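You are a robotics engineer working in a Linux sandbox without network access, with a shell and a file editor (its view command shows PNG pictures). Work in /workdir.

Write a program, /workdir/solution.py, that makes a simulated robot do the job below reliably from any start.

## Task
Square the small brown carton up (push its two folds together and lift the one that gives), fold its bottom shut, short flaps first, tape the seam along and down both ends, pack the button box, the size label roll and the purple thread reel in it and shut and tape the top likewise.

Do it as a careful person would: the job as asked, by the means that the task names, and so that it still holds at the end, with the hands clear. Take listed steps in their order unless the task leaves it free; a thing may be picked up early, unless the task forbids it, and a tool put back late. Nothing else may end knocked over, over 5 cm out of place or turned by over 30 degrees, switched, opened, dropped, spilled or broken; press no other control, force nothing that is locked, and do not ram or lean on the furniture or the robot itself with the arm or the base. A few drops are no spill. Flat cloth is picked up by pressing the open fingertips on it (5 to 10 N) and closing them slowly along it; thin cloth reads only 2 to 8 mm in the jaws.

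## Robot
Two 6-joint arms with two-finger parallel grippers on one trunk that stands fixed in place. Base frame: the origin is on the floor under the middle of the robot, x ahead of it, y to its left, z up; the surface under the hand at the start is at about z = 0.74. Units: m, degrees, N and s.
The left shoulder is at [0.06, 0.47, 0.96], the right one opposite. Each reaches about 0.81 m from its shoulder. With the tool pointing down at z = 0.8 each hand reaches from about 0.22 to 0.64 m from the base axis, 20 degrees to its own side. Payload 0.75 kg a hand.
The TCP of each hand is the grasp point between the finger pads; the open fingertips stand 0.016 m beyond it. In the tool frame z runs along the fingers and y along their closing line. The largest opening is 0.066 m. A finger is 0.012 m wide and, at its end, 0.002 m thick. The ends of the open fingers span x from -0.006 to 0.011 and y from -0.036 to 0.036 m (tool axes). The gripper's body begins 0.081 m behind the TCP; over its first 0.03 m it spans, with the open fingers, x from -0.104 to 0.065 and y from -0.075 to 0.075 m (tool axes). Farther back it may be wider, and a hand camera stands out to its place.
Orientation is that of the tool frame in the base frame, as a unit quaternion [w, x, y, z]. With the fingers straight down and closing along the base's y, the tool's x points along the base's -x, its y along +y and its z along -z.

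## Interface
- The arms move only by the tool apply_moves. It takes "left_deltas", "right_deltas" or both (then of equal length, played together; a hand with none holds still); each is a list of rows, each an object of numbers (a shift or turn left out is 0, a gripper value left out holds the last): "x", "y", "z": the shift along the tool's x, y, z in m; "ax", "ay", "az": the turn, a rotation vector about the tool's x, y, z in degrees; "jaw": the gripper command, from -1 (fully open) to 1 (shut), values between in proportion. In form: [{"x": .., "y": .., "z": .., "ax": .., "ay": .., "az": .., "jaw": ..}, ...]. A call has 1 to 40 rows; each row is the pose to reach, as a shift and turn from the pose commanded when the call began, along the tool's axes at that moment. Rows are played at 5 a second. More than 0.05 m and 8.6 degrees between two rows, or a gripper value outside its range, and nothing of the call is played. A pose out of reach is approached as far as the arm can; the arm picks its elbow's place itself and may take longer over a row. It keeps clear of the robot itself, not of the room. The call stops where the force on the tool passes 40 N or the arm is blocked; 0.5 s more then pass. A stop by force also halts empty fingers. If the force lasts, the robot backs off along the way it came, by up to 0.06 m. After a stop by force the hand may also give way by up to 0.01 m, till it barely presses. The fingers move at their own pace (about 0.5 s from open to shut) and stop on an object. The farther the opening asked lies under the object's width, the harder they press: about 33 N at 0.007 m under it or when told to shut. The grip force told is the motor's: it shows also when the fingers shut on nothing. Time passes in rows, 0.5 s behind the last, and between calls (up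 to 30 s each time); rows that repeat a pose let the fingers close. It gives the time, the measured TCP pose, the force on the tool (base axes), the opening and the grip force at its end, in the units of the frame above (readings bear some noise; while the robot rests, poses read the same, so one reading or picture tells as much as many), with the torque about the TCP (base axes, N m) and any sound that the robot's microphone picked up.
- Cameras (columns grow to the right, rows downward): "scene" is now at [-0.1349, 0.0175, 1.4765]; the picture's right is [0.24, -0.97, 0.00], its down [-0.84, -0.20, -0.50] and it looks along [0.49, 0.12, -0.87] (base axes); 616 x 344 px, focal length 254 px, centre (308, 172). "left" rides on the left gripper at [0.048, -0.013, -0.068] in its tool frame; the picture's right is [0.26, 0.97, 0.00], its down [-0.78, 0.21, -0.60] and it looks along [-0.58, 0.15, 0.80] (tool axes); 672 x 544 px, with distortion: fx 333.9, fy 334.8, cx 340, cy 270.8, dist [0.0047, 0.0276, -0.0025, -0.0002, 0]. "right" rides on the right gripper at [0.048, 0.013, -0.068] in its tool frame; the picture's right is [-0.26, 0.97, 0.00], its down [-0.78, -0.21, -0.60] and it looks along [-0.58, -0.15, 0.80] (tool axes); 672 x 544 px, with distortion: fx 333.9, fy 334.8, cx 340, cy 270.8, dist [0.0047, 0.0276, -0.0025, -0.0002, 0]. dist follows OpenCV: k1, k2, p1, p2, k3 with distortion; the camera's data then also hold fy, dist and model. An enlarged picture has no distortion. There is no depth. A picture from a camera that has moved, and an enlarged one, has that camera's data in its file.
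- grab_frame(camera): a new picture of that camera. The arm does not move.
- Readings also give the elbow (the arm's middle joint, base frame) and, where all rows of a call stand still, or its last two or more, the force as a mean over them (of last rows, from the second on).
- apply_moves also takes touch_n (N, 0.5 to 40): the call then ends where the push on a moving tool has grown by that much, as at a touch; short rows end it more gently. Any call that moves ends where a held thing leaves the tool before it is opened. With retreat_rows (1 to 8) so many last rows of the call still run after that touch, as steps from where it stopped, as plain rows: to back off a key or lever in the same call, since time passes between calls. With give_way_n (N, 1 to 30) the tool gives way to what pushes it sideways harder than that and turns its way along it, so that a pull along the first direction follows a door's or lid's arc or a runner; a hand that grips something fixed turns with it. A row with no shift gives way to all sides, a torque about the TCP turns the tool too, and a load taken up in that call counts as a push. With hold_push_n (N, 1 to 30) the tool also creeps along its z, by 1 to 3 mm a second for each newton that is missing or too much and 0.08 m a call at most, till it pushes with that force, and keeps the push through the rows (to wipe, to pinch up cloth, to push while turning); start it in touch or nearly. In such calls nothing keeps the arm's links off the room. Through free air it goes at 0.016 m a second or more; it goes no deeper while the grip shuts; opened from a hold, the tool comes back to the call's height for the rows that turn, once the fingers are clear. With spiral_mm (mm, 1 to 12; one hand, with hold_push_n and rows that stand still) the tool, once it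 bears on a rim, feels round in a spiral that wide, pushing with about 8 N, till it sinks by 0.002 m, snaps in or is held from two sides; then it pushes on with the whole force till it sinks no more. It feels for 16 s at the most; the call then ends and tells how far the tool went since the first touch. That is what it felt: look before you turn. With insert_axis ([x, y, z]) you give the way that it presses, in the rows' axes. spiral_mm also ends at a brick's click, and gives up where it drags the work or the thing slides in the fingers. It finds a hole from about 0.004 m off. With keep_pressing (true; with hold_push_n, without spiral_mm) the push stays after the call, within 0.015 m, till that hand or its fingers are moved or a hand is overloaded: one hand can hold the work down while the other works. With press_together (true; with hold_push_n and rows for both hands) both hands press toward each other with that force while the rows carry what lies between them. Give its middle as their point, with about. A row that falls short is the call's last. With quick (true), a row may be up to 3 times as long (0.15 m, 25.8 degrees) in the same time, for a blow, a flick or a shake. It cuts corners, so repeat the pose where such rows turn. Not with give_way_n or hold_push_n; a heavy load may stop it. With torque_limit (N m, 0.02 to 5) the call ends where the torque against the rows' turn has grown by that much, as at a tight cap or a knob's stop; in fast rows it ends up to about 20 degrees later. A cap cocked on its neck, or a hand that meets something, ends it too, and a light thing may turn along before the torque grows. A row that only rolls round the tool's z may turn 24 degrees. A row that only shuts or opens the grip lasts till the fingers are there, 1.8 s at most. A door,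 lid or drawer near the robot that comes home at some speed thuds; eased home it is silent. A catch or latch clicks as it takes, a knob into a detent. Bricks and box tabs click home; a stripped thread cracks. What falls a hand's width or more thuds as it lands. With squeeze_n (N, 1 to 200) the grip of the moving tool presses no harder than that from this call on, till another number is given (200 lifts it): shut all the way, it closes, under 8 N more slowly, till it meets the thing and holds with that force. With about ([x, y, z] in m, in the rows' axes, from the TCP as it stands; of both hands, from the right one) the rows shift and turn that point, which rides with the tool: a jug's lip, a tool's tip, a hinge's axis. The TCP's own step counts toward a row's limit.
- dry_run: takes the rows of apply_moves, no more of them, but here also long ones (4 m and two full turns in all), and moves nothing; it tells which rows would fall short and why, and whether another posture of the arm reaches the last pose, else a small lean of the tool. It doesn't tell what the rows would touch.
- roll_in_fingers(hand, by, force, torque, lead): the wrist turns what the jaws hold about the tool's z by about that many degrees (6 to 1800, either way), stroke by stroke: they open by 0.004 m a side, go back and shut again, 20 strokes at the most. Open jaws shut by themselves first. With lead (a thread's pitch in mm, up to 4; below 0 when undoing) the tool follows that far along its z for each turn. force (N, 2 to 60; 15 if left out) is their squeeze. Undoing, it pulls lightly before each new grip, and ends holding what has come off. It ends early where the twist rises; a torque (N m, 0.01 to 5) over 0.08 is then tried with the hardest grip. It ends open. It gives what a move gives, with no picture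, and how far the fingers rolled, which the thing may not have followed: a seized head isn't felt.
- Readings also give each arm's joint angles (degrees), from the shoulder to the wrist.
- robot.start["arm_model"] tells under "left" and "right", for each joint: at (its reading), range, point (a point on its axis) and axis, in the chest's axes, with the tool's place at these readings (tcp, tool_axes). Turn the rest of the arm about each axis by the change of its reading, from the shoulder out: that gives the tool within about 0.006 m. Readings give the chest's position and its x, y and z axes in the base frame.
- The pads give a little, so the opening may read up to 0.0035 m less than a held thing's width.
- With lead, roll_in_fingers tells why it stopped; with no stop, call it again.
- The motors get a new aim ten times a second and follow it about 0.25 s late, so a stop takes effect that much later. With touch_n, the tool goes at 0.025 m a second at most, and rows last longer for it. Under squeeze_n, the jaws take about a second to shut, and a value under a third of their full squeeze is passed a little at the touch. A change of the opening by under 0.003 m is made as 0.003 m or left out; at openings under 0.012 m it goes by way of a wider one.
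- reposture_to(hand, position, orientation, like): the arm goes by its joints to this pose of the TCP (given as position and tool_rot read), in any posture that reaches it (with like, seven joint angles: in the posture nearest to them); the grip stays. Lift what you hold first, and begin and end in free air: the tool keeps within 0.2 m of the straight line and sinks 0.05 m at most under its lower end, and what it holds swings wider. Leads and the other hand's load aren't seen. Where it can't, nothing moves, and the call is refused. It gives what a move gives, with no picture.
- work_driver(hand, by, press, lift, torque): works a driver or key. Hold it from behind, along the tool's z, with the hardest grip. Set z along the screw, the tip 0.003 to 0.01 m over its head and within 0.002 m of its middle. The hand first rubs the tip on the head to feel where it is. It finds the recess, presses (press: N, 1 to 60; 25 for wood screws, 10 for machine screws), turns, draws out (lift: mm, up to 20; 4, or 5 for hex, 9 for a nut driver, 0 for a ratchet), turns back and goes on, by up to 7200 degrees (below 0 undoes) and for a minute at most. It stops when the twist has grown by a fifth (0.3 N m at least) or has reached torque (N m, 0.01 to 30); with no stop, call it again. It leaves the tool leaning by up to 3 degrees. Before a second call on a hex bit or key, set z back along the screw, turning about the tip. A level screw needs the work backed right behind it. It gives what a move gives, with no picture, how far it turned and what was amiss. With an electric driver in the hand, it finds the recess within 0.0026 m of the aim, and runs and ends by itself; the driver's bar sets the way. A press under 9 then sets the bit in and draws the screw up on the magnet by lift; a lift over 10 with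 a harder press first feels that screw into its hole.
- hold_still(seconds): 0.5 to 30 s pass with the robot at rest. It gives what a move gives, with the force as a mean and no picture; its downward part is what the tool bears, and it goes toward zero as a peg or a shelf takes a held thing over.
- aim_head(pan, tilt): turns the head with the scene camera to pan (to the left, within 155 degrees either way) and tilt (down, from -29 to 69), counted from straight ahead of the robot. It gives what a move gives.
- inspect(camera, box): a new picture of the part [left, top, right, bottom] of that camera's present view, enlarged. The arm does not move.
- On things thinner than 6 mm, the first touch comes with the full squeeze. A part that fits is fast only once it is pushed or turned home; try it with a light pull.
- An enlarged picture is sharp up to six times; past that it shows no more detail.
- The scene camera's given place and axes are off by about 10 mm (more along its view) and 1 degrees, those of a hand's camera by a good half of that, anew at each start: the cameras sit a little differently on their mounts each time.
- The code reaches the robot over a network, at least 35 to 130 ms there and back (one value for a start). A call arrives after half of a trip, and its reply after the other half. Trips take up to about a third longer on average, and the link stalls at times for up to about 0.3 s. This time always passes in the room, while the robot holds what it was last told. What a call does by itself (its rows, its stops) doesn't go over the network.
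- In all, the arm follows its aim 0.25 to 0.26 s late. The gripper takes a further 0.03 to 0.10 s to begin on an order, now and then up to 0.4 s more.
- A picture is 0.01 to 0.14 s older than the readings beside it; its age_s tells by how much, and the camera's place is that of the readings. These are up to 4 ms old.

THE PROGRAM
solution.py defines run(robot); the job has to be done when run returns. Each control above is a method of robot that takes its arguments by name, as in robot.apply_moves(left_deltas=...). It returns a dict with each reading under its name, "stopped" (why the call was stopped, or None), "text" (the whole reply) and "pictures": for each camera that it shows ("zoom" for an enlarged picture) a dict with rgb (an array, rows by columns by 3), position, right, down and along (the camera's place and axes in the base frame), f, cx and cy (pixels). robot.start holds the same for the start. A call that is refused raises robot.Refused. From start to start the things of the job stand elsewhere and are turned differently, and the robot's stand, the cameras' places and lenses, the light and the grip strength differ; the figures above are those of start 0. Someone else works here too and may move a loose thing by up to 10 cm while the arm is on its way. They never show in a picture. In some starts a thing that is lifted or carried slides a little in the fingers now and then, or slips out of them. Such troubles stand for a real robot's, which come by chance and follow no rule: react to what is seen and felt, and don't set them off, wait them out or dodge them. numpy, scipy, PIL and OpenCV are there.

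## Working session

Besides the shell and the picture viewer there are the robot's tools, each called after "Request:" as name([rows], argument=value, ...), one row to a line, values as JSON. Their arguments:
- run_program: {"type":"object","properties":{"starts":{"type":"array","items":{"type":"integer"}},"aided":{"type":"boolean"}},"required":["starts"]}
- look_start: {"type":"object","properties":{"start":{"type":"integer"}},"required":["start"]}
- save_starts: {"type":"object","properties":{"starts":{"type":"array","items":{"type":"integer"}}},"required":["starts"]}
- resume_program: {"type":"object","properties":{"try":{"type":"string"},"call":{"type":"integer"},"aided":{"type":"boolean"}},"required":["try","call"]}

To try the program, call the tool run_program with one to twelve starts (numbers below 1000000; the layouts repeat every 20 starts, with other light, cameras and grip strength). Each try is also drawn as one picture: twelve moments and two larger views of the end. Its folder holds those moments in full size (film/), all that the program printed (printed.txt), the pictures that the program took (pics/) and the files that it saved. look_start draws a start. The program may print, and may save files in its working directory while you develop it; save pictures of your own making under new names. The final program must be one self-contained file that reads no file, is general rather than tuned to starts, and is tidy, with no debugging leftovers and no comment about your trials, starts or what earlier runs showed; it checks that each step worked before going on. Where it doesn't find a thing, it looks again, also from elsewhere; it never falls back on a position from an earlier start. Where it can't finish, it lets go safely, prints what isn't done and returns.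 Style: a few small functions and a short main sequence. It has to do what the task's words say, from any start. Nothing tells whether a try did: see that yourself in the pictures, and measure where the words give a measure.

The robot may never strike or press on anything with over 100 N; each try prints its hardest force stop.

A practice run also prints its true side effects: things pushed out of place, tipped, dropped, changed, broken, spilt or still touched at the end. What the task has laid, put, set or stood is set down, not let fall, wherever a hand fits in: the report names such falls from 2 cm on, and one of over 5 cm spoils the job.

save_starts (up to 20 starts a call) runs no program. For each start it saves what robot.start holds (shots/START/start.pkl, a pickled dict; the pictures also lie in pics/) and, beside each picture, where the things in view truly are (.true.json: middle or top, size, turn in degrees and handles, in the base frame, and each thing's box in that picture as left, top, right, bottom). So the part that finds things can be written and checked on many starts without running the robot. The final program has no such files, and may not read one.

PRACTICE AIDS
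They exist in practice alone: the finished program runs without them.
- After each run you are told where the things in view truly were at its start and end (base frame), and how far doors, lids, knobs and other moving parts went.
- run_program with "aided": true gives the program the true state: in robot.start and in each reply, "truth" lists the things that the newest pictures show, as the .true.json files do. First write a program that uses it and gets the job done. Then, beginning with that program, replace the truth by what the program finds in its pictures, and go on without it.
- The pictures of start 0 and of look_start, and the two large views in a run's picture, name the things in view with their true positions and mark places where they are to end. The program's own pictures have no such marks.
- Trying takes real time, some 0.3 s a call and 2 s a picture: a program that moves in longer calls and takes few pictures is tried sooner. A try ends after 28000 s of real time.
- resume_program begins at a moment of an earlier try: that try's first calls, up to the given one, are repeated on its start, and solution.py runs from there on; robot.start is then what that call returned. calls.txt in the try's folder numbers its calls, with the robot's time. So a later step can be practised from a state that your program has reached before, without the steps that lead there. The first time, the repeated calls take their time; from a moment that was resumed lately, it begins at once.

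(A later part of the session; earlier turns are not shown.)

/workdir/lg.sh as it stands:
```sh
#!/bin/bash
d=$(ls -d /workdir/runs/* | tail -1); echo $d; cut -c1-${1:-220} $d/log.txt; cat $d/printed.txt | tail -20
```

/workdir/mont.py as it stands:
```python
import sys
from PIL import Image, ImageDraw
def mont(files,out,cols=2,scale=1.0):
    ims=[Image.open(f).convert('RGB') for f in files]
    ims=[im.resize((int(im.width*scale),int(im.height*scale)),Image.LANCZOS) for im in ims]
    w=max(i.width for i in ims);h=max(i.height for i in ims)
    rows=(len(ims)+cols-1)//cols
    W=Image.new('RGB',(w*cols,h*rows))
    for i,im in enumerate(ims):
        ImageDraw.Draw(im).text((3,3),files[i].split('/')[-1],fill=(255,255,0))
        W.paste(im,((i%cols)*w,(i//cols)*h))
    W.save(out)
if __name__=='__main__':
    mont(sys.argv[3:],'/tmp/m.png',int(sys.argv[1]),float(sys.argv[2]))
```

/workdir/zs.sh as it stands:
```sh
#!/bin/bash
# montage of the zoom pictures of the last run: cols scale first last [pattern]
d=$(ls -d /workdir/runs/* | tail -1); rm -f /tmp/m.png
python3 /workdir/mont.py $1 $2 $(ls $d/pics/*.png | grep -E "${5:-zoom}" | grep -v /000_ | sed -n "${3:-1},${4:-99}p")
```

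```bash
cd /workdir; ./lg.sh; ./zs.sh 4 0.5 2 13 'zoom|left'
```

```text
/workdir/runs/026_start6
     carton [0.47, -0.126, 0.861] yaw -88.0 tilt 90 z [0.81, 0.912];baw=178.0 lw=2.0 rw=2.0
#36 down |R 490 -346 894 e 1 4 9 F -4 1 10 w7
     carton [0.474, -0.125, 0.859] yaw -88.0 tilt 90 z [0.808, 0.909];batf=0.6 baw=178.0 lw=2.0 rw=2.0
     carton [0.473, -0.124, 0.854] yaw -92.0 tilt 90 z [0.806, 0.902];batf=0.7 baw=168.2 lw=11.8 rw=11.8
#38 free |R 489 -396 895 e -2 4 0 F -5 2 3 w65
     carton [0.473, -0.124, 0.854] yaw -92.0 tilt 90 z [0.806, 0.902];batf=0.7 baw=168.2 lw=11.8 rw=11.8
[-0.31121991  0.28591671 -0.90630779] [-0.28591671 -0.31121991 -0.90630779]
branches [16. 21.]
branches [15. 42.]
#43 beside |L 491 0 852 e -1 4 1 F -6 6 5 w0 q 50 41 93 19 -20 -15 |R 509 -370 855 e 2 0 4 F 1 0 3 w0 q -6 26 126 -69 -51 29
     carton [0.473, -0.124, 0.854] yaw -93.0 tilt 90 z [0.806, 0.902];batf=0.7 baw=168.2 lw=11.8 rw=11.8
#45 push |L 495 -18 853 e 3 6 3 F -8 11 5 w0 |R 511 -357 853 e 5 -6 3 F 3 -4 1 w0
     carton [0.474, -0.122, 0.855] yaw -94.0 tilt 91 z [0.807, 0.903];batf=0.7 baw=166.4 lw=13.6 rw=13.6
#47 push |L 510 -27 857 e 17 17 7 F -7 14 6 w0 r -1 0 2 |R 517 -357 852 e 12 -27 2 F 2 -12 1 w0 r 1 0 -4
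     carton [0.471, -0.129, 0.866] yaw -103.0 tilt 104 z [0.817, 0.916];batf=4.4 baw=147.7 lw=32.3 rtf=-1.7 rw=32.3
#49 push |L 500 -38 851 e 6 10 1 F -6 11 4 w0 |R 509 -318 852 e 5 -8 1 F 2 -5 1 w0
     carton [0.432, -0.132, 0.869] yaw -117.0 tilt 97 z [0.82, 0.918];batf=0.9 baw=106.0 lw=74.0 rtf=-1.4 rw=74.0
#51 push |L 500 -43 851 e 7 9 0 F -7 12 3 w0 |R 506 -297 851 e 3 -6 1 F -2 -4 2 w0
     carton [0.424, -0.132, 0.868] yaw -122.0 tilt 96 z [0.82, 0.917];batf=0.9 baw=90.9 lw=89.1 rtf=-1.4 rw=89.1
#53 push |L 499 -47 851 e 5 9 1 F -7 11 4 w0 |R 504 -276 850 e 1 -6 0 F -5 -3 3 w0
     carton [0.418, -0.133, 0.868] yaw -126.0 tilt 96 z [0.82, 0.917];batf=0.9 baw=77.8 lw=102.2 rtf=-1.4 rw=102.2
#55 push |L 500 -51 850 e 5 9 -1 F -7 11 4 w0 |R 503 -257 851 e 1 -6 1 F -5 -5 5 w0
     carton [0.413, -0.135, 0.857] yaw -129.0 tilt 90 z [0.806, 0.909];batf=0.9 baw=67.1 lw=112.9 rtf=-1.4 rw=112.9
#57 push |L 502 -53 849 e 8 10 -1 F -6 12 4 w0 |R 503 -238 850 e 2 -7 0 F -5 -5 3 w0
     carton [0.412, -0.139, 0.857] yaw -132.0 tilt 91 z [0.806, 0.908];batf=0.9 baw=54.7 lw=125.3 rtf=-1.4 rw=125.3
#59 push |L 502 -58 852 e 8 9 1 F -7 10 4 w0 |R 501 -216 852 e 1 -5 1 F -7 -6 5 w0
     carton [0.399, -0.123, 0.854] yaw -145.0 tilt 90 z [0.806, 0.902];batf=0.7 baw=52.3 lw=127.7 rtf=-1.3 rw=127.7
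#61 push |L 509 -57 852 e 14 14 2 F -7 12 5 w0 |R 501 -197 852 e 2 -7 2 F -9 -8 6 w0
     carton [0.403, -0.114, 0.854] yaw -151.0 tilt 90 z [0.806, 0.902];batf=0.6 baw=45.0 lw=135.0 rtf=-1.3 rw=135.0
```

View /tmp/m.png

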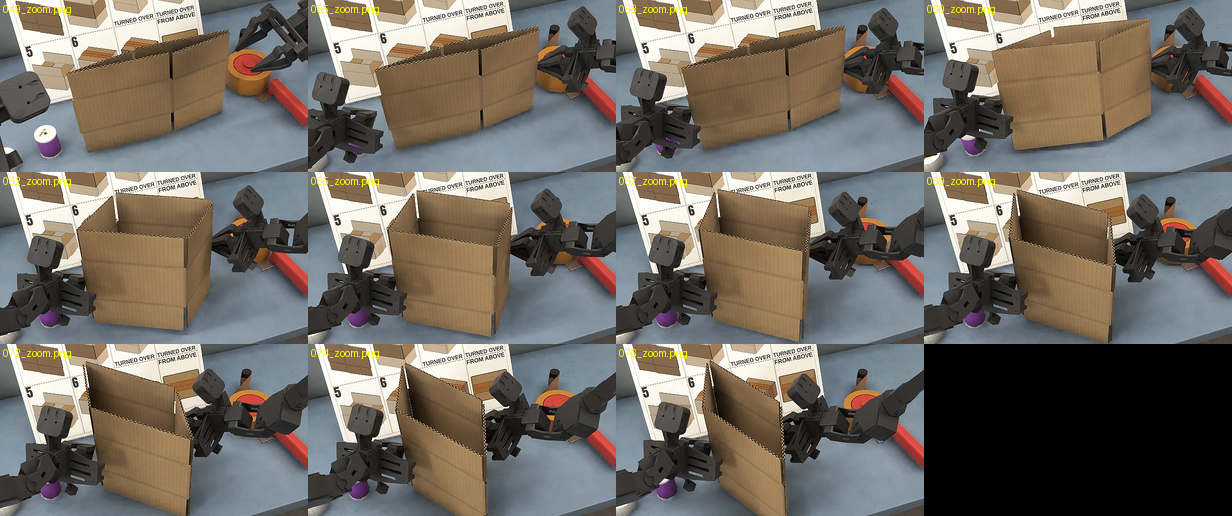

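```bash
cd /workdir; ls; cat mk.sh; cat dev/base.py
```

```text
dev
lg.sh
mk.sh
mont.py
ortho.py
pics
runs
shots
solution.py
start0
zs.sh
#!/bin/bash
cd /workdir; cat dev/base.py dev/kin.py dev/dbg.py "$@" > solution.py
if [ -n "$RES" ]; then d=$(ls -d runs/${RES%%:*}*); echo "RESUME = $(grep "^\[${RES##*:}," $d/state.txt | tail -1)" >> solution.py; fi
import numpy as np
import cv2
from scipy.spatial.transform import Rotation as Rot, Slerp

X, Y, Z = np.eye(3)
TABLE = 0.74


def unit(v):
    v = np.asarray(v, float)
    return v / np.linalg.norm(v)


def rot(axis, deg):
    return Rot.from_rotvec(unit(axis) * np.radians(deg)).as_matrix()


def frame(z, y):
    """Tool axes with the fingers along z and the closing line as near to y as can be."""
    z = unit(z)
    y = unit(np.asarray(y, float) - z * (z @ y))
    return np.column_stack([np.cross(y, z), y, z])


def quat_of(R):
    x, y, z, w = Rot.from_matrix(R).as_quat()
    return [float(w), float(x), float(y), float(z)]


def mat_of(q):
    return Rot.from_quat([q[1], q[2], q[3], q[0]]).as_matrix()


def turn_between(A, B):
    return np.degrees(Rot.from_matrix(A.T @ B).as_rotvec())


DOWN = frame(-Z, Y)


class Arm:
    def __init__(self, rig, name):
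        self.rig, self.name = rig, name
        self.p, self.R = self.pos.copy(), self.axes.copy()
        self.jaw = -1.0

    pos = property(lambda s: np.array(s.rig.last[s.name + '_position']))
    axes = property(lambda s: mat_of(s.rig.last[s.name + '_tool_rot']))
    force = property(lambda s: np.array(s.rig.last[s.name + '_ft_force']))
    width = property(lambda s: s.rig.last[s.name + '_width'])
    joints = property(lambda s: np.array(s.rig.last[s.name + '_joint angles']))


class Rig:
    def __init__(self, robot):
        self.robot, self.last = robot, robot.start
        self.L, self.R = Arm(self, 'left'), Arm(self, 'right')
        self.n = 0

    def call(self, name, **kw):
        r = getattr(self.robot, name)(**kw)
        self.n += 1
        if 'left_position' in r:
            self.last = r
        return r

    def jump(self, arm, p, R, like=None):
        kw = {} if like is None else {'like': [float(a) for a in like]}
        r = self.call('reposture_to', hand=arm.name, position=[float(a) for a in p], orientation=quat_of(R), **kw)
        arm.p, arm.R = np.array(p, float), R
        return r

    def play(self, paths, step=0.03, turn=7.0, **kw):
        """paths: {arm: [(p, R, jaw), ...]}, of equal lengths; None keeps a value."""
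        arms = list(paths)
        cur = {a: (a.p, a.R, a.jaw) for a in arms}
        rows = {a: [] for a in arms}
        for k in range(len(paths[arms[0]])):
            nxt = {}
            for a in arms:
                w = tuple(paths[a][k]) + (None,) * (3 - len(paths[a][k]))
                nxt[a] = tuple(c if v is None else v for v, c in zip(w, cur[a]))
            n = max(1, *[int(np.ceil(max(np.linalg.norm(nxt[a][0] - cur[a][0]) / step,
                                         np.linalg.norm(turn_between(cur[a][1], nxt[a][1])) / turn) - 1e-6)) for a in arms])
            for a in arms:
                (p0, R0, j0), (p1, R1, j1) = cur[a], nxt[a]
                v = np.radians(turn_between(R0, R1))
                for t in np.arange(1, n + 1) / n:
                    rows[a].append((p0 + (np.asarray(p1) - p0) * t, R0 @ Rot.from_rotvec(v * t).as_matrix(), j1))
            cur = {a: rows[a][-1] for a in arms}
        total = len(rows[arms[0]])
        i = 0
        while i < total:
            n = 1
            while n < 40 and i + n < total and all(np.linalg.norm(turn_between(a.R, rows[a][i + n][1])) < 170 for a in arms):
                n += 1
            args = {}
            for a in arms:
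                args[a.name + '_deltas'] = [dict(zip(('x', 'y', 'z', 'ax', 'ay', 'az', 'jaw'), map(float, (*(a.R.T @ (p - a.p)), *turn_between(a.R, R), j))))
                                            for p, R, j in rows[a][i:i + n]]
            r = self.call('apply_moves', **args, **kw)
            for a in arms:
                a.p, a.R, a.jaw = rows[a][i + n - 1]
            if r['stopped'] or 'out of reach' in r['text']:
                if 'as was asked' not in r['text']: print('STOP', (r['stopped'] or 'short')[:90])
                for a in arms:
                    a.p, a.R = a.pos, a.axes
                return r
            i += n
        return r

    def move(self, arm, p=None, R=None, jaw=None, **kw):
        return self.play({arm: [(p, R, jaw)]}, **kw)

    def look(self, cam):
        return self.call('grab_frame', camera=cam)['pictures'][cam]

    def zoom(self, cam, box):
        return self.call('inspect', camera=cam, box=[float(b) for b in box])['pictures']['zoom']


def project(pic, P):
    d = np.asarray(P, float) - pic['position']
    z = d @ pic['along']
    return np.stack([pic['cx'] + pic['f'] * (d @ pic['right']) / z, pic['cy'] + pic.get('fy', pic['f']) * (d @ pic['down']) / z], -1)
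```

```bash
cd /workdir; cat dev/kin.py dev/dbg.py; cat dev/e13.py dev/e14.py; cat lg.sh zs.sh; nproc; free -g
```

```text
class Kin:
    """Closed-form kinematics of one arm, from the shoulder to the TCP."""
    UPPER, FORE, HAND, KINK = 0.30594, 0.3, 0.19975, np.radians(11.25)
    LIMITS = np.array([[-175, 175], [-104, 70], [2, 178], [-175, 175], [-105, 126], [-175, 175]], float)

    def __init__(self, side):
        self.side = side
        self.shoulder = np.array([0.06, 0.47 * side, 0.96])

    def solve(self, p, R):
        """All postures that reach the pose, as (joints in degrees, elbow, wrist)."""
        w = np.asarray(p) - self.HAND * R[:, 2]
        d = w - self.shoulder
        rho, dist = np.hypot(d[0], d[1]), np.linalg.norm(d)
        if dist > self.UPPER + self.FORE - 1e-4 or dist < 0.05:
            return []
        yaw = np.arctan2(d[1], d[0])
        aim = np.arctan2(rho, d[2])
        a1 = aim - np.arccos((self.UPPER ** 2 + dist ** 2 - self.FORE ** 2) / (2 * self.UPPER * dist))
        a2 = aim + np.arccos((self.FORE ** 2 + dist ** 2 - self.UPPER ** 2) / (2 * self.FORE * dist))
        out_dir = np.array([np.cos(yaw), np.sin(yaw), 0])
        elbow = self.shoulder + self.UPPER * (np.sin(a1) * out_dir + np.cos(a1) * Z)
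        fore = np.sin(a2) * out_dir + np.cos(a2) * Z
        side = np.cross(Z, out_dir)
        M = np.column_stack([np.cross(side, fore), side, fore]).T @ R @ np.diag([1., 1, 1])
        found = []
        for s in (1, -1):
            pitch = s * np.arccos(np.clip(M[2, 2], -1, 1))
            roll = np.arctan2(s * M[1, 2], s * M[0, 2])
            spin = np.arctan2(s * M[2, 1], -s * M[2, 0])
            q = np.degrees([-self.side * yaw, a1 - self.KINK, a2 - a1 + self.KINK, -self.side * roll, pitch, -self.side * spin])
            found.append((q, elbow, w))
        return found

    def margin(self, q):
        return np.minimum(q - self.LIMITS[:, 0], self.LIMITS[:, 1] - q).min()

    def pose(self, q):
        """TCP position and tool axes at the joint angles q."""
        q = np.radians(q)
        yaw, a1, a2 = -self.side * q[0], q[1] + self.KINK, q[1] + q[2]
        out_dir = np.array([np.cos(yaw), np.sin(yaw), 0])
        fore, side = np.sin(a2) * out_dir + np.cos(a2) * Z, np.cross(Z, out_dir)
        R = np.column_stack([np.cross(side, fore), side, fore]) @ Rot.from_euler('ZYZ', [-self.side * q[3], q[4], -self.side * q[5]]).as_matrix()
        return self.shoulder + self.UPPER * (np.sin(a1) * out_dir + np.cos(a1) * Z) + self.FORE * fore + self.HAND * R[:, 2], R

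# ---- debugging helpers
_T = {}
def truth(r, fresh=False):
    t = {t['name'].replace('small brown carton', 'c').strip(): t for t in (r.get('truth') or [])}
    _T.update(t)
    return t if fresh else _T

def extra(r):
    skip = ('clock', 'left_', 'right_', 'chest', 'head', 'left joints', 'right joints')
    return ' | '.join(l for l in r['text'].split('\n') if not l.startswith(skip) and not l.startswith('stop'))

def show(g, tag='', r=None, arms='lr', q=False):
    r = r or g.last
    f = lambda v, k=1: ' '.join('%d' % round(x*k) for x in v)
    s = '#%d %s' % (g.n, tag)
    for a in (g.L, g.R):
        if a.name[0] in arms:
            s += ' |%s %s e %s F %s w%d' % (a.name[0].upper(), f(a.pos, 1000), f(a.pos - a.p, 1000), f(a.force), a.width*1000)
            er = a.R @ turn_between(a.R, a.axes)
            if np.linalg.norm(er) > 2.5: s += ' r ' + f(er)
            if q: s += ' q ' + f(a.joints[[0,1,3,4,5,6]])
    e = extra(r)
    if e: s += '\n    ' + e
    print(s)

def carton(r, quiet=False):
    t = truth(r, True)
    c = t.get('c')
    s = ''
    if c: s = 'carton %s yaw %s tilt %s z %s;' % (c['centre'], c['yaw'], c['tilt'], c['foot_top_z'])
    s += ' '.join('%s=%s' % (''.join(w[0] if w not in ('back','bottom') else w[:2] for w in k.split()[1:]), v['now']) for k, v in sorted(t.items()) if 'now' in v and k.startswith('c ') and abs(v['now']) > 0.5)
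    print('    ', s)
    return t

def snap(g, P, half=0.2, cam='scene'):
    """zoomed scene picture about point P"""
    if not hasattr(g, 'view') or g.view[0] != tuple(g.last['head pan, tilt']):
        g.view = (tuple(g.last['head pan, tilt']), g.look('scene'))
    pic = g.view[1]
    u, v = project(pic, P)
    w = pic['f'] * half / ((np.asarray(P) - pic['position']) @ pic['along'])
    r = g.call('inspect', camera='scene', box=[int(max(0,u - w)), int(max(0,v - w * .56)), int(min(616,u + w)), int(min(344,v + w * .56))])
    carton(r)
    return r
np.set_printoptions(suppress=True, linewidth=200)
import builtins
_log = open('log.txt', 'w')
def print(*a):
    builtins.print(*a, file=_log, flush=True)
def cam_at(C, along, right, side=-1):
    Rc = np.column_stack([[0.26*side, 0.97, 0.0], [-0.78, 0.21*side, -0.60], [-0.58, 0.15*side, 0.80]])
    u,_,vt = np.linalg.svd(Rc); Rc = u@vt
    a = unit(along); r_ = unit(np.array(right) - a * (a @ right))
    R = np.column_stack([r_, np.cross(a, r_), a]) @ Rc.T
    return np.array(C) - R @ [0.048, -0.013*side, -0.068], R

def lean(d, deg, y):
    return frame(np.sin(np.radians(deg))*unit(d) - np.cos(np.radians(deg))*Z, y)
def tcp(tip, R): return np.asarray(tip) - 0.016*R[:, 2]

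def lean(d, deg, y):
    return frame(np.sin(np.radians(deg))*unit(d) - np.cos(np.radians(deg))*Z, y)
def tcp(tip, R): return np.asarray(tip) - 0.016*R[:, 2]
def settle(g, a, goal, n=2, **kw):
    g.move(a, goal, **kw)
    for k in range(n): g.move(a, a.p + goal - a.pos)
def cpose(g):
    t = truth(g.last)['c']; c = np.array(t['centre']); u = rot(Z, t['yaw']) @ X
    c[2] = 0.74
    return c, u, np.cross(Z, u)
def go(g, arm, p, R, branch=None):
    K = Kin(1 if arm.name == 'left' else -1)
    sols = [s[0] for s in K.solve(p, R)]
    if not sols: print('NO IK', p); return g.jump(arm, p, R)
    q = max(sols, key=K.margin) if branch is None else sols[0 if branch > 0 else 1]
    return g.jump(arm, p, R, like=[q[0], q[1], 0, q[2], q[3], q[4], q[5]])
def gunlog(g):
    t = truth(g.last, True)
    for k, v in t.items():
        if 'tape' in k: print('     ', k, v.get('centre'), v.get('yaw'), v.get('tilt'), v.get('foot_top_z'), v.get('handles'))
def jgo(g, arm, p, R, branch=None):
    K = Kin(1 if arm.name == 'left' else -1)
    sols = [s[0] for s in K.solve(p, R)]
    q = max(sols, key=K.margin) if branch is None else sols[0 if branch > 0 else 1]
    q0 = arm.joints[[0, 1, 3, 4, 5, 6]]
    n = int(np.abs(q - q0).max() / 5) + 1
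    return g.play({arm: [K.pose(q0 + (q - q0) * t) for t in np.arange(1, n + 1) / n]})
def kin(arm): return Kin(1 if arm.name == 'left' else -1)
def branch(arm, poses):
    K = kin(arm); best = []
    for b in (0, 1):
        qs = [K.solve(p, R) for p, R, *_ in poses]
        if not all(qs): print('NO IK', [i for i, q in enumerate(qs) if not q]); qs = [q for q in qs if q]
        qs = np.array([q[b][0] for q in qs]); un = np.degrees(np.unwrap(np.radians(qs), axis=0))
        best.append(min(K.margin(q) for q in un))
    print('branches', np.round(best))
    return 1 if best[0] >= best[1] else -1
def cd(a): return np.cos(np.radians(a))
def sd(a): return np.sin(np.radians(a))
import json
_st = open('state.txt', 'w')
_call = Rig.call
def _logged(self, name, **kw):
    _st.write(json.dumps([self.n] + [[a.p.tolist(), a.R.tolist(), a.jaw] for a in (self.L, self.R)]) + '\n'); _st.flush()
    return _call(self, name, **kw)
Rig.call = _logged
def resumed(robot):
    g = Rig(robot); g.n = RESUME[0]
    for a, s in zip((g.L, g.R), RESUME[1:]): a.p, a.R, a.jaw = np.array(s[0]), np.array(s[1]), s[2]
    return g
def flush(g): g.call('hold_still', seconds=0.5)

def run(robot):
    g = Rig(robot)
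    g.call('aim_head', pan=-20, tilt=50)
    c = np.array([0.477, -0.115, 0.74]); u = rot(Z, -90) @ X; v = np.cross(Z, u)
    RL = rot(v, -20) @ lean(v, 38, v)
    def hand(tip, e, gap=0.066):
        R = rot(v, -e) @ frame(-cd(30)*u + sd(30)*v, Z)
        return tcp(tip, R) + gap/2*R[:, 1], R
    tl = tcp(c + 0.010*u - 0.114*v, RL); tr, RR = hand(c + 0.240*u - 0.01*v, 60)
    b = branch(g.R, [(tr, RR), hand(c + 0.2*u + 0.1*Z, 30), hand(c + 0.2*u + 0.2*Z, 0)])
    jgo(g, g.R, tr + 0.1*Z, RR, b); g.jump(g.L, tl + 0.1*Z, RL)
    g.play({g.L: [(tl + 0.03*Z - 0.020*v, RL, 1)], g.R: [(tr + 0.025*Z, RR, -1)]})
    for a in (g.L, g.R):
        r = g.move(a, a.p - 0.04*Z, step=0.003, touch_n=12)
    show(g, 'touch', q=True); print(tr)
    z0 = g.L.pos[2]
    goal = np.array([*(tl - 0.012*v)[:2], z0 + 0.010])
    settle(g, g.L, goal)
    g.move(g.L, g.L.p + 0.020*v - 0.006*Z, step=0.003)
    g.move(g.L, g.L.p + 0.004*v - 0.016*Z, step=0.003); show(g, 'pinned', arms='l')
    snap(g, c, 0.25)
    g.move(g.R, g.R.p - 0.030*u + 0.001*Z, step=0.004); show(g, 'in'); t = carton(g.last)
    c, u, v = cpose(g)
    hinge = c + 0.095*u - 0.02*v
    def at(a):
        return hand(hinge + np.interp(a, [0, 60], [0.112, 0.092])*(cd(a)*u + sd(a)*Z), np.interp(a, [5, 30], [60, 30]))
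    for a0, a1 in ((0, 25), (25, 60)):
        g.play({g.R: [at(a) for a in np.linspace(a0, a1, 2 + abs(a1 - a0)//3)]}); show(g, 'arc %d' % a1, arms='r'); snap(g, c + 0.06*u + 0.05*Z, 0.25)
    g.play({g.R: [hand(hinge + 0.1*(cd(a)*u + sd(a)*Z), 30) for a in np.linspace(60, 16, 14)]}); show(g, 'down', arms='r'); snap(g, c + 0.06*u + 0.05*Z, 0.25)
    g.move(g.L, g.L.pos + 0.010*Z - 0.01*v, step=0.005); g.move(g.L, g.L.p + 0.1*Z - 0.03*v); g.move(g.L, g.L.p + 0.15*Z - 0.2*u, jaw=-1); carton(g.last)
    c, u, v = cpose(g); fold = c - 0.095*u
    g.play({g.R: [hand(fold + 0.288*(cd(a)*u + sd(a)*Z), 28) for a in np.linspace(6, 26, 10)]}); show(g, 'plank', arms='r'); snap(g, c + 0.06*u + 0.05*Z, 0.25)
    tip = fold + 0.288*(cd(26)*u + sd(26)*Z)
    g.play({g.R: [(*hand(tip, 28, w), 1 - w/0.033) for w in np.linspace(0.06, 0.0, 8)]}); show(g, 'pinch', arms='r'); snap(g, c + 0.06*u + 0.05*Z, 0.25)
    p, R = hand(c + 0.2*u + 0.2*Z, 0, 0)
    g.move(g.R, p, R, step=0.015, turn=4); show(g, 'level', arms='r', q=True); snap(g, c + 0.06*u + 0.15*Z, 0.3)
    R = rot(u, -90) @ R
    g.move(g.R, p, R, turn=6); show(g, 'rolled', arms='r', q=True); snap(g, c + 0.06*u + 0.15*Z, 0.3)
    flush(g)
    t = truth(g.last); c = np.array(t['c']['centre']); u = rot(Z, t['c']['yaw']) @ X; v = np.cross(Z, u)
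    p = g.R.p + (0.854 + 0.003 - c[2])*Z + 0.03*u
    g.move(g.R, p, step=0.01); show(g, 'stood', arms='r', q=True); snap(g, c, 0.3)
    c = np.array(t['c']['centre']); fold = c - 0.095*u + 0.003*v; fold[2] = 0.854
    RL = lean(u, 60, -v); tl = tcp(fold + 0.015*u, RL)
    b = branch(g.L, [(tl, RL), (tl + 0.08*u, RL)])
    jgo(g, g.L, tl - 0.04*u + 0.05*Z, RL, b); settle(g, g.L, tl - 0.04*u); g.look('left'); settle(g, g.L, tl, 1, step=0.01); show(g, 'around', q=True)
    g.play({g.L: [(None, None, 0.55)], g.R: [(None, None, 0.55)]}); show(g, 'notch'); snap(g, c + 0.06*u, 0.3); g.look('left'); flush(g)
    for k in range(6):
        g.play({g.L: [(g.L.p + 0.012*u,)], g.R: [(g.R.p - 0.012*u,)]}, step=0.003); show(g, 'push'); snap(g, c + 0.06*u, 0.3)
    flush(g)

def run(robot):
    g = resumed(robot)
    snap(g, [0.47, -0.15, 0.85], 0.3)
    t = truth(g.last); c = np.array(t['c']['centre']); u = rot(Z, t['c']['yaw']) @ X; v = np.cross(Z, u)
    g.move(g.R, g.R.p - 0.008*Z, step=0.003); show(g, 'down', arms='r'); carton(g.last)
    g.play({g.R: [(None, None, j) for j in np.linspace(0.7, -1, 10)]}); carton(g.last)
    g.move(g.R, g.R.p + 0.05*u + 0.01*Z, step=0.01); show(g, 'free', arms='r'); snap(g, c + 0.06*u, 0.3)
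    c = np.array(t['c']['centre']); u = rot(Z, t['c']['yaw']) @ X; v = np.cross(Z, u); th = t['c left wall']['now']
    A = c - 0.097*u + 0.002*v; B = c + 0.095*u + 0.131*(cd(th)*u + sd(th)*v); A[2] = B[2] = 0.854
    d = unit(B - A); n = np.cross(Z, d)
    def pusher(P, s):
        h = cd(45)*s*d + sd(45)*n
        R = frame(cd(25)*h - sd(25)*Z, np.cross(Z, h))
        out = unit(R[:, 1] * (R[:, 1] @ (s*d)))
        return P + 0.009*R[:, 2] - 0.012*out, R
    (pl, RL), (pr, RR) = pusher(A, 1), pusher(B, -1)
    print(RL[:, 0], RR[:, 0])
    bl = branch(g.L, [(pl, RL), (pl + 0.04*d, RL)]); br = branch(g.R, [(pr, RR), (pr - 0.14*d, RR)])
    g.move(g.R, g.R.p + 0.06*Z, jaw=1)
    jgo(g, g.R, pr + 0.03*d + 0.06*Z, RR, br); jgo(g, g.L, pl - 0.03*d + 0.06*Z, RL, bl)
    g.play({g.L: [(pl - 0.02*d, None, 1)], g.R: [(pr + 0.02*d, None, 1)]}); show(g, 'beside', q=True); snap(g, c + 0.06*u, 0.3)
    for k in range(9):
        g.play({g.L: [(g.L.p + (0.02 if k < 2 else 0.004)*d,)], g.R: [(g.R.p - 0.02*d,)]}, step=0.003); show(g, 'push'); snap(g, c + 0.06*u, 0.3)
    flush(g)
#!/bin/bash
d=$(ls -d /workdir/runs/* | tail -1); echo $d; cut -c1-${1:-220} $d/log.txt; cat $d/printed.txt | tail -20
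#!/bin/bash
# montage of the zoom pictures of the last run: cols scale first last [pattern]
d=$(ls -d /workdir/runs/* | tail -1); rm -f /tmp/m.png
python3 /workdir/mont.py $1 $2 $(ls $d/pics/*.png | grep -E "${5:-zoom}" | grep -v /000_ | sed -n "${3:-1},${4:-99}p")
2
               total        used        free      shared  buff/cache   available
Mem:               3           0           3           0           0           3
Swap:              0           0           0
```

```bash
cd /workdir; ./lg.sh 260; ls runs; ls runs/026*; cat runs/026*/calls.txt | cut -c1-150 | tail -22
```

```text
/workdir/runs/026_start6
     carton [0.47, -0.126, 0.861] yaw -88.0 tilt 90 z [0.81, 0.912];baw=178.0 lw=2.0 rw=2.0
#36 down |R 490 -346 894 e 1 4 9 F -4 1 10 w7
     carton [0.474, -0.125, 0.859] yaw -88.0 tilt 90 z [0.808, 0.909];batf=0.6 baw=178.0 lw=2.0 rw=2.0
     carton [0.473, -0.124, 0.854] yaw -92.0 tilt 90 z [0.806, 0.902];batf=0.7 baw=168.2 lw=11.8 rw=11.8
#38 free |R 489 -396 895 e -2 4 0 F -5 2 3 w65
     carton [0.473, -0.124, 0.854] yaw -92.0 tilt 90 z [0.806, 0.902];batf=0.7 baw=168.2 lw=11.8 rw=11.8
[-0.31121991  0.28591671 -0.90630779] [-0.28591671 -0.31121991 -0.90630779]
branches [16. 21.]
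branches [15. 42.]
#43 beside |L 491 0 852 e -1 4 1 F -6 6 5 w0 q 50 41 93 19 -20 -15 |R 509 -370 855 e 2 0 4 F 1 0 3 w0 q -6 26 126 -69 -51 29
     carton [0.473, -0.124, 0.854] yaw -93.0 tilt 90 z [0.806, 0.902];batf=0.7 baw=168.2 lw=11.8 rw=11.8
#45 push |L 495 -18 853 e 3 6 3 F -8 11 5 w0 |R 511 -357 853 e 5 -6 3 F 3 -4 1 w0
     carton [0.474, -0.122, 0.855] yaw -94.0 tilt 91 z [0.807, 0.903];batf=0.7 baw=166.4 lw=13.6 rw=13.6
#47 push |L 510 -27 857 e 17 17 7 F -7 14 6 w0 r -1 0 2 |R 517 -357 852 e 12 -27 2 F 2 -12 1 w0 r 1 0 -4
     carton [0.471, -0.129, 0.866] yaw -103.0 tilt 104 z [0.817, 0.916];batf=4.4 baw=147.7 lw=32.3 rtf=-1.7 rw=32.3
#49 push |L 500 -38 851 e 6 10 1 F -6 11 4 w0 |R 509 -318 852 e 5 -8 1 F 2 -5 1 w0
     carton [0.432, -0.132, 0.869] yaw -117.0 tilt 97 z [0.82, 0.918];batf=0.9 baw=106.0 lw=74.0 rtf=-1.4 rw=74.0
#51 push |L 500 -43 851 e 7 9 0 F -7 12 3 w0 |R 506 -297 851 e 3 -6 1 F -2 -4 2 w0
     carton [0.424, -0.132, 0.868] yaw -122.0 tilt 96 z [0.82, 0.917];batf=0.9 baw=90.9 lw=89.1 rtf=-1.4 rw=89.1
#53 push |L 499 -47 851 e 5 9 1 F -7 11 4 w0 |R 504 -276 850 e 1 -6 0 F -5 -3 3 w0
     carton [0.418, -0.133, 0.868] yaw -126.0 tilt 96 z [0.82, 0.917];batf=0.9 baw=77.8 lw=102.2 rtf=-1.4 rw=102.2
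#55 push |L 500 -51 850 e 5 9 -1 F -7 11 4 w0 |R 503 -257 851 e 1 -6 1 F -5 -5 5 w0
     carton [0.413, -0.135, 0.857] yaw -129.0 tilt 90 z [0.806, 0.909];batf=0.9 baw=67.1 lw=112.9 rtf=-1.4 rw=112.9
#57 push |L 502 -53 849 e 8 10 -1 F -6 12 4 w0 |R 503 -238 850 e 2 -7 0 F -5 -5 3 w0
     carton [0.412, -0.139, 0.857] yaw -132.0 tilt 91 z [0.806, 0.908];batf=0.9 baw=54.7 lw=125.3 rtf=-1.4 rw=125.3
#59 push |L 502 -58 852 e 8 9 1 F -7 10 4 w0 |R 501 -216 852 e 1 -5 1 F -7 -6 5 w0
     carton [0.399, -0.123, 0.854] yaw -145.0 tilt 90 z [0.806, 0.902];batf=0.7 baw=52.3 lw=127.7 rtf=-1.3 rw=127.7
#61 push |L 509 -57 852 e 14 14 2 F -7 12 5 w0 |R 501 -197 852 e 2 -7 2 F -9 -8 6 w0
     carton [0.403, -0.114, 0.854] yaw -151.0 tilt 90 z [0.806, 0.902];batf=0.6 baw=45.0 lw=135.0 rtf=-1.3 rw=135.0
002_start1
003_start1
004_start1
005_start1
006_start2
007_start1
008_start1
009_start1
010_start1
011_start1
012_start1
013_start1
014_start1
015_start1
016_start1
017_start6
018_start6
019_start6
020_start6
021_start6
022_start6
023_start6
024_start6
025_start6
026_start6
calls.txt
film
film.png
log.txt
pics
printed.txt
solution.py
state.txt
42 72.5 s apply_moves
43 73.7 s apply_moves
44 73.8 s inspect
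45 75.8 s apply_moves
46 75.9 s inspect
47 77.9 s apply_moves
48 78.0 s inspect
49 80.0 s apply_moves
50 80.1 s inspect
51 82.1 s apply_moves
52 82.2 s inspect
53 84.3 s apply_moves
54 84.4 s inspect
55 86.4 s apply_moves
56 86.6 s inspect
57 88.6 s apply_moves
58 88.7 s inspect
59 90.8 s apply_moves
60 90.8 s inspect
61 92.9 s apply_moves
62 93.0 s inspect
63 94.1 s hold_still
```

View /workdir/start0/pics/000_scene.png

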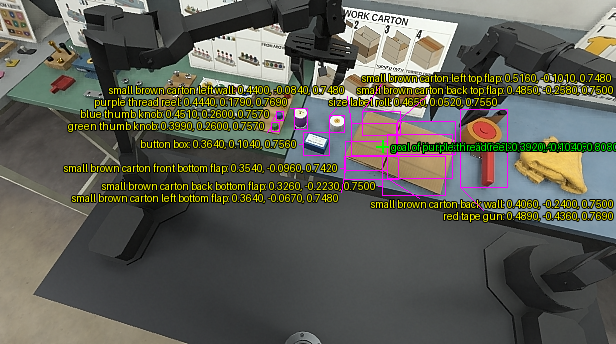

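```bash
cd /workdir; ./zs.sh 3 0.6 1 12; cat mont.py; cat shots/6/pics/*scene*.true.json | head -c 6000
```

```text
import sys
from PIL import Image, ImageDraw
def mont(files,out,cols=2,scale=1.0):
    ims=[Image.open(f).convert('RGB') for f in files]
    ims=[im.resize((int(im.width*scale),int(im.height*scale)),Image.LANCZOS) for im in ims]
    w=max(i.width for i in ims);h=max(i.height for i in ims)
    rows=(len(ims)+cols-1)//cols
    W=Image.new('RGB',(w*cols,h*rows))
    for i,im in enumerate(ims):
        ImageDraw.Draw(im).text((3,3),files[i].split('/')[-1],fill=(255,255,0))
        W.paste(im,((i%cols)*w,(i//cols)*h))
    W.save(out)
if __name__=='__main__':
    mont(sys.argv[3:],'/tmp/m.png',int(sys.argv[1]),float(sys.argv[2]))
{"time_s": 0.0, "things": [{"name": "small brown carton", "centre": [0.477, -0.115, 0.742], "size": [0.19, 0.096, 0.004], "yaw": -90.0, "tilt": 0, "foot_top_z": [0.74, 0.743]}, {"name": "button box", "centre": [0.369, 0.05, 0.756], "size": [0.075, 0.048, 0.032], "yaw": -152.0, "tilt": 0, "foot_top_z": [0.74, 0.772], "box": [264, 159, 284, 181]}, {"name": "small brown carton inside", "top": [0.435, -0.115, 0.808], "size": [0.178, 0.118], "yaw": -90.0}, {"name": "size label roll", "centre": [0.498, 0.131, 0.755], "size": [0.05, 0.05, 0.03], "yaw": 73.0, "tilt": 0, "foot_top_z": [0.74, 0.77], "box": [247, 142, 260, 155]}, {"name": "purple thread reel", "centre": [0.507, 0.04, 0.769], "size": [0.044, 0.044, 0.058], "yaw": -40.0, "tilt": 0, "foot_top_z": [0.74, 0.798], "box": [268, 134, 279, 150]}, {"name": "small brown carton left bottom flap", "centre": [0.4, -0.085, 0.748], "handles": [[0.375, -0.106, 0.749]], "moves": "turns", "axis": [0.0, -1.0, 0.03], "pivot": [0.433, -0.085, 0.748], "now": 0.0, "shut_open": [90.0, 0.0], "box": [290, 153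, 321, 170]}, {"name": "small brown carton front bottom flap", "centre": [0.396, -0.115, 0.742], "handles": [[0.371, -0.084, 0.742]], "moves": "turns", "axis": [0.0, 1.0, 0.0], "pivot": [0.429, -0.115, 0.742], "now": 0.0, "shut_open": [90.0, 0.0], "box": [292, 155, 335, 171]}, {"name": "small brown carton back bottom flap", "centre": [0.396, -0.245, 0.75], "handles": [[0.371, -0.276, 0.75]], "moves": "turns", "axis": [0.0, -1.0, 0.0], "pivot": [0.429, -0.245, 0.75], "now": 0.0, "shut_open": [90.0, 0.0], "box": [320, 149, 365, 166]}, {"name": "green thumb knob", "centre": [0.449, 0.21, 0.757], "size": [0.026, 0.024, 0.018], "yaw": -90.0, "tilt": 0, "foot_top_z": [0.748, 0.766], "box": [231, 156, 238, 163]}, {"name": "small brown carton left wall", "centre": [0.477, -0.085, 0.748], "moves": "turns", "axis": [-1.0, 0.0, 0.0], "pivot": [0.477, -0.15, 0.748], "now": 2.0, "shut_open": [90.0, 0.0], "box": [287, 138, 319, 157]}, {"name": "blue thumb knob", "centre": [0.501, 0.21, 0.757], "size": [0.026, 0.024, 0.018], "yaw": -90.0, "tilt": 0, "foot_top_z": [0.748, 0.766], "box": [232, 146, 239, 153]}, {"name": "tension spring", "centre": [0.449, 0.26, 0.757], "size": [0.015, 0.015, 0.018], "yaw": -90.0, "tilt": 0, "foot_top_z": [0.748, 0.766]}, {"name": "small brown carton back wall", "centre": [0.477, -0.245, 0.75], "moves": "turns", "axis": [-1.0, 0.0, 0.0], "pivot": [0.477, -0.34, 0.748], "now": 178.0, "shut_open": [90.0, 0.0], "box": [315, 132, 361, 154]}, {"name": "tension spring", "centre": [0.501, 0.26, 0.757], "size": [0.015, 0.015, 0.018], "yaw": -90.0, "tilt": 0, "foot_top_z": [0.748, 0.766]}, {"name": "yellow thumb knob", "centre": [0.553, 0.21, 0.757], "size": [0.026, 0.024, 0.018], "yaw": -90.0, "tilt": 0, "foot_top_z": [0.748, 0.766]}, {"name": "spring peg board",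 "centre": [0.527, 0.235, 0.747], "size": [0.092, 0.2, 0.015], "yaw": -90.0, "tilt": 0, "foot_top_z": [0.74, 0.755], "box": [218, 130, 241, 167]}]}
```

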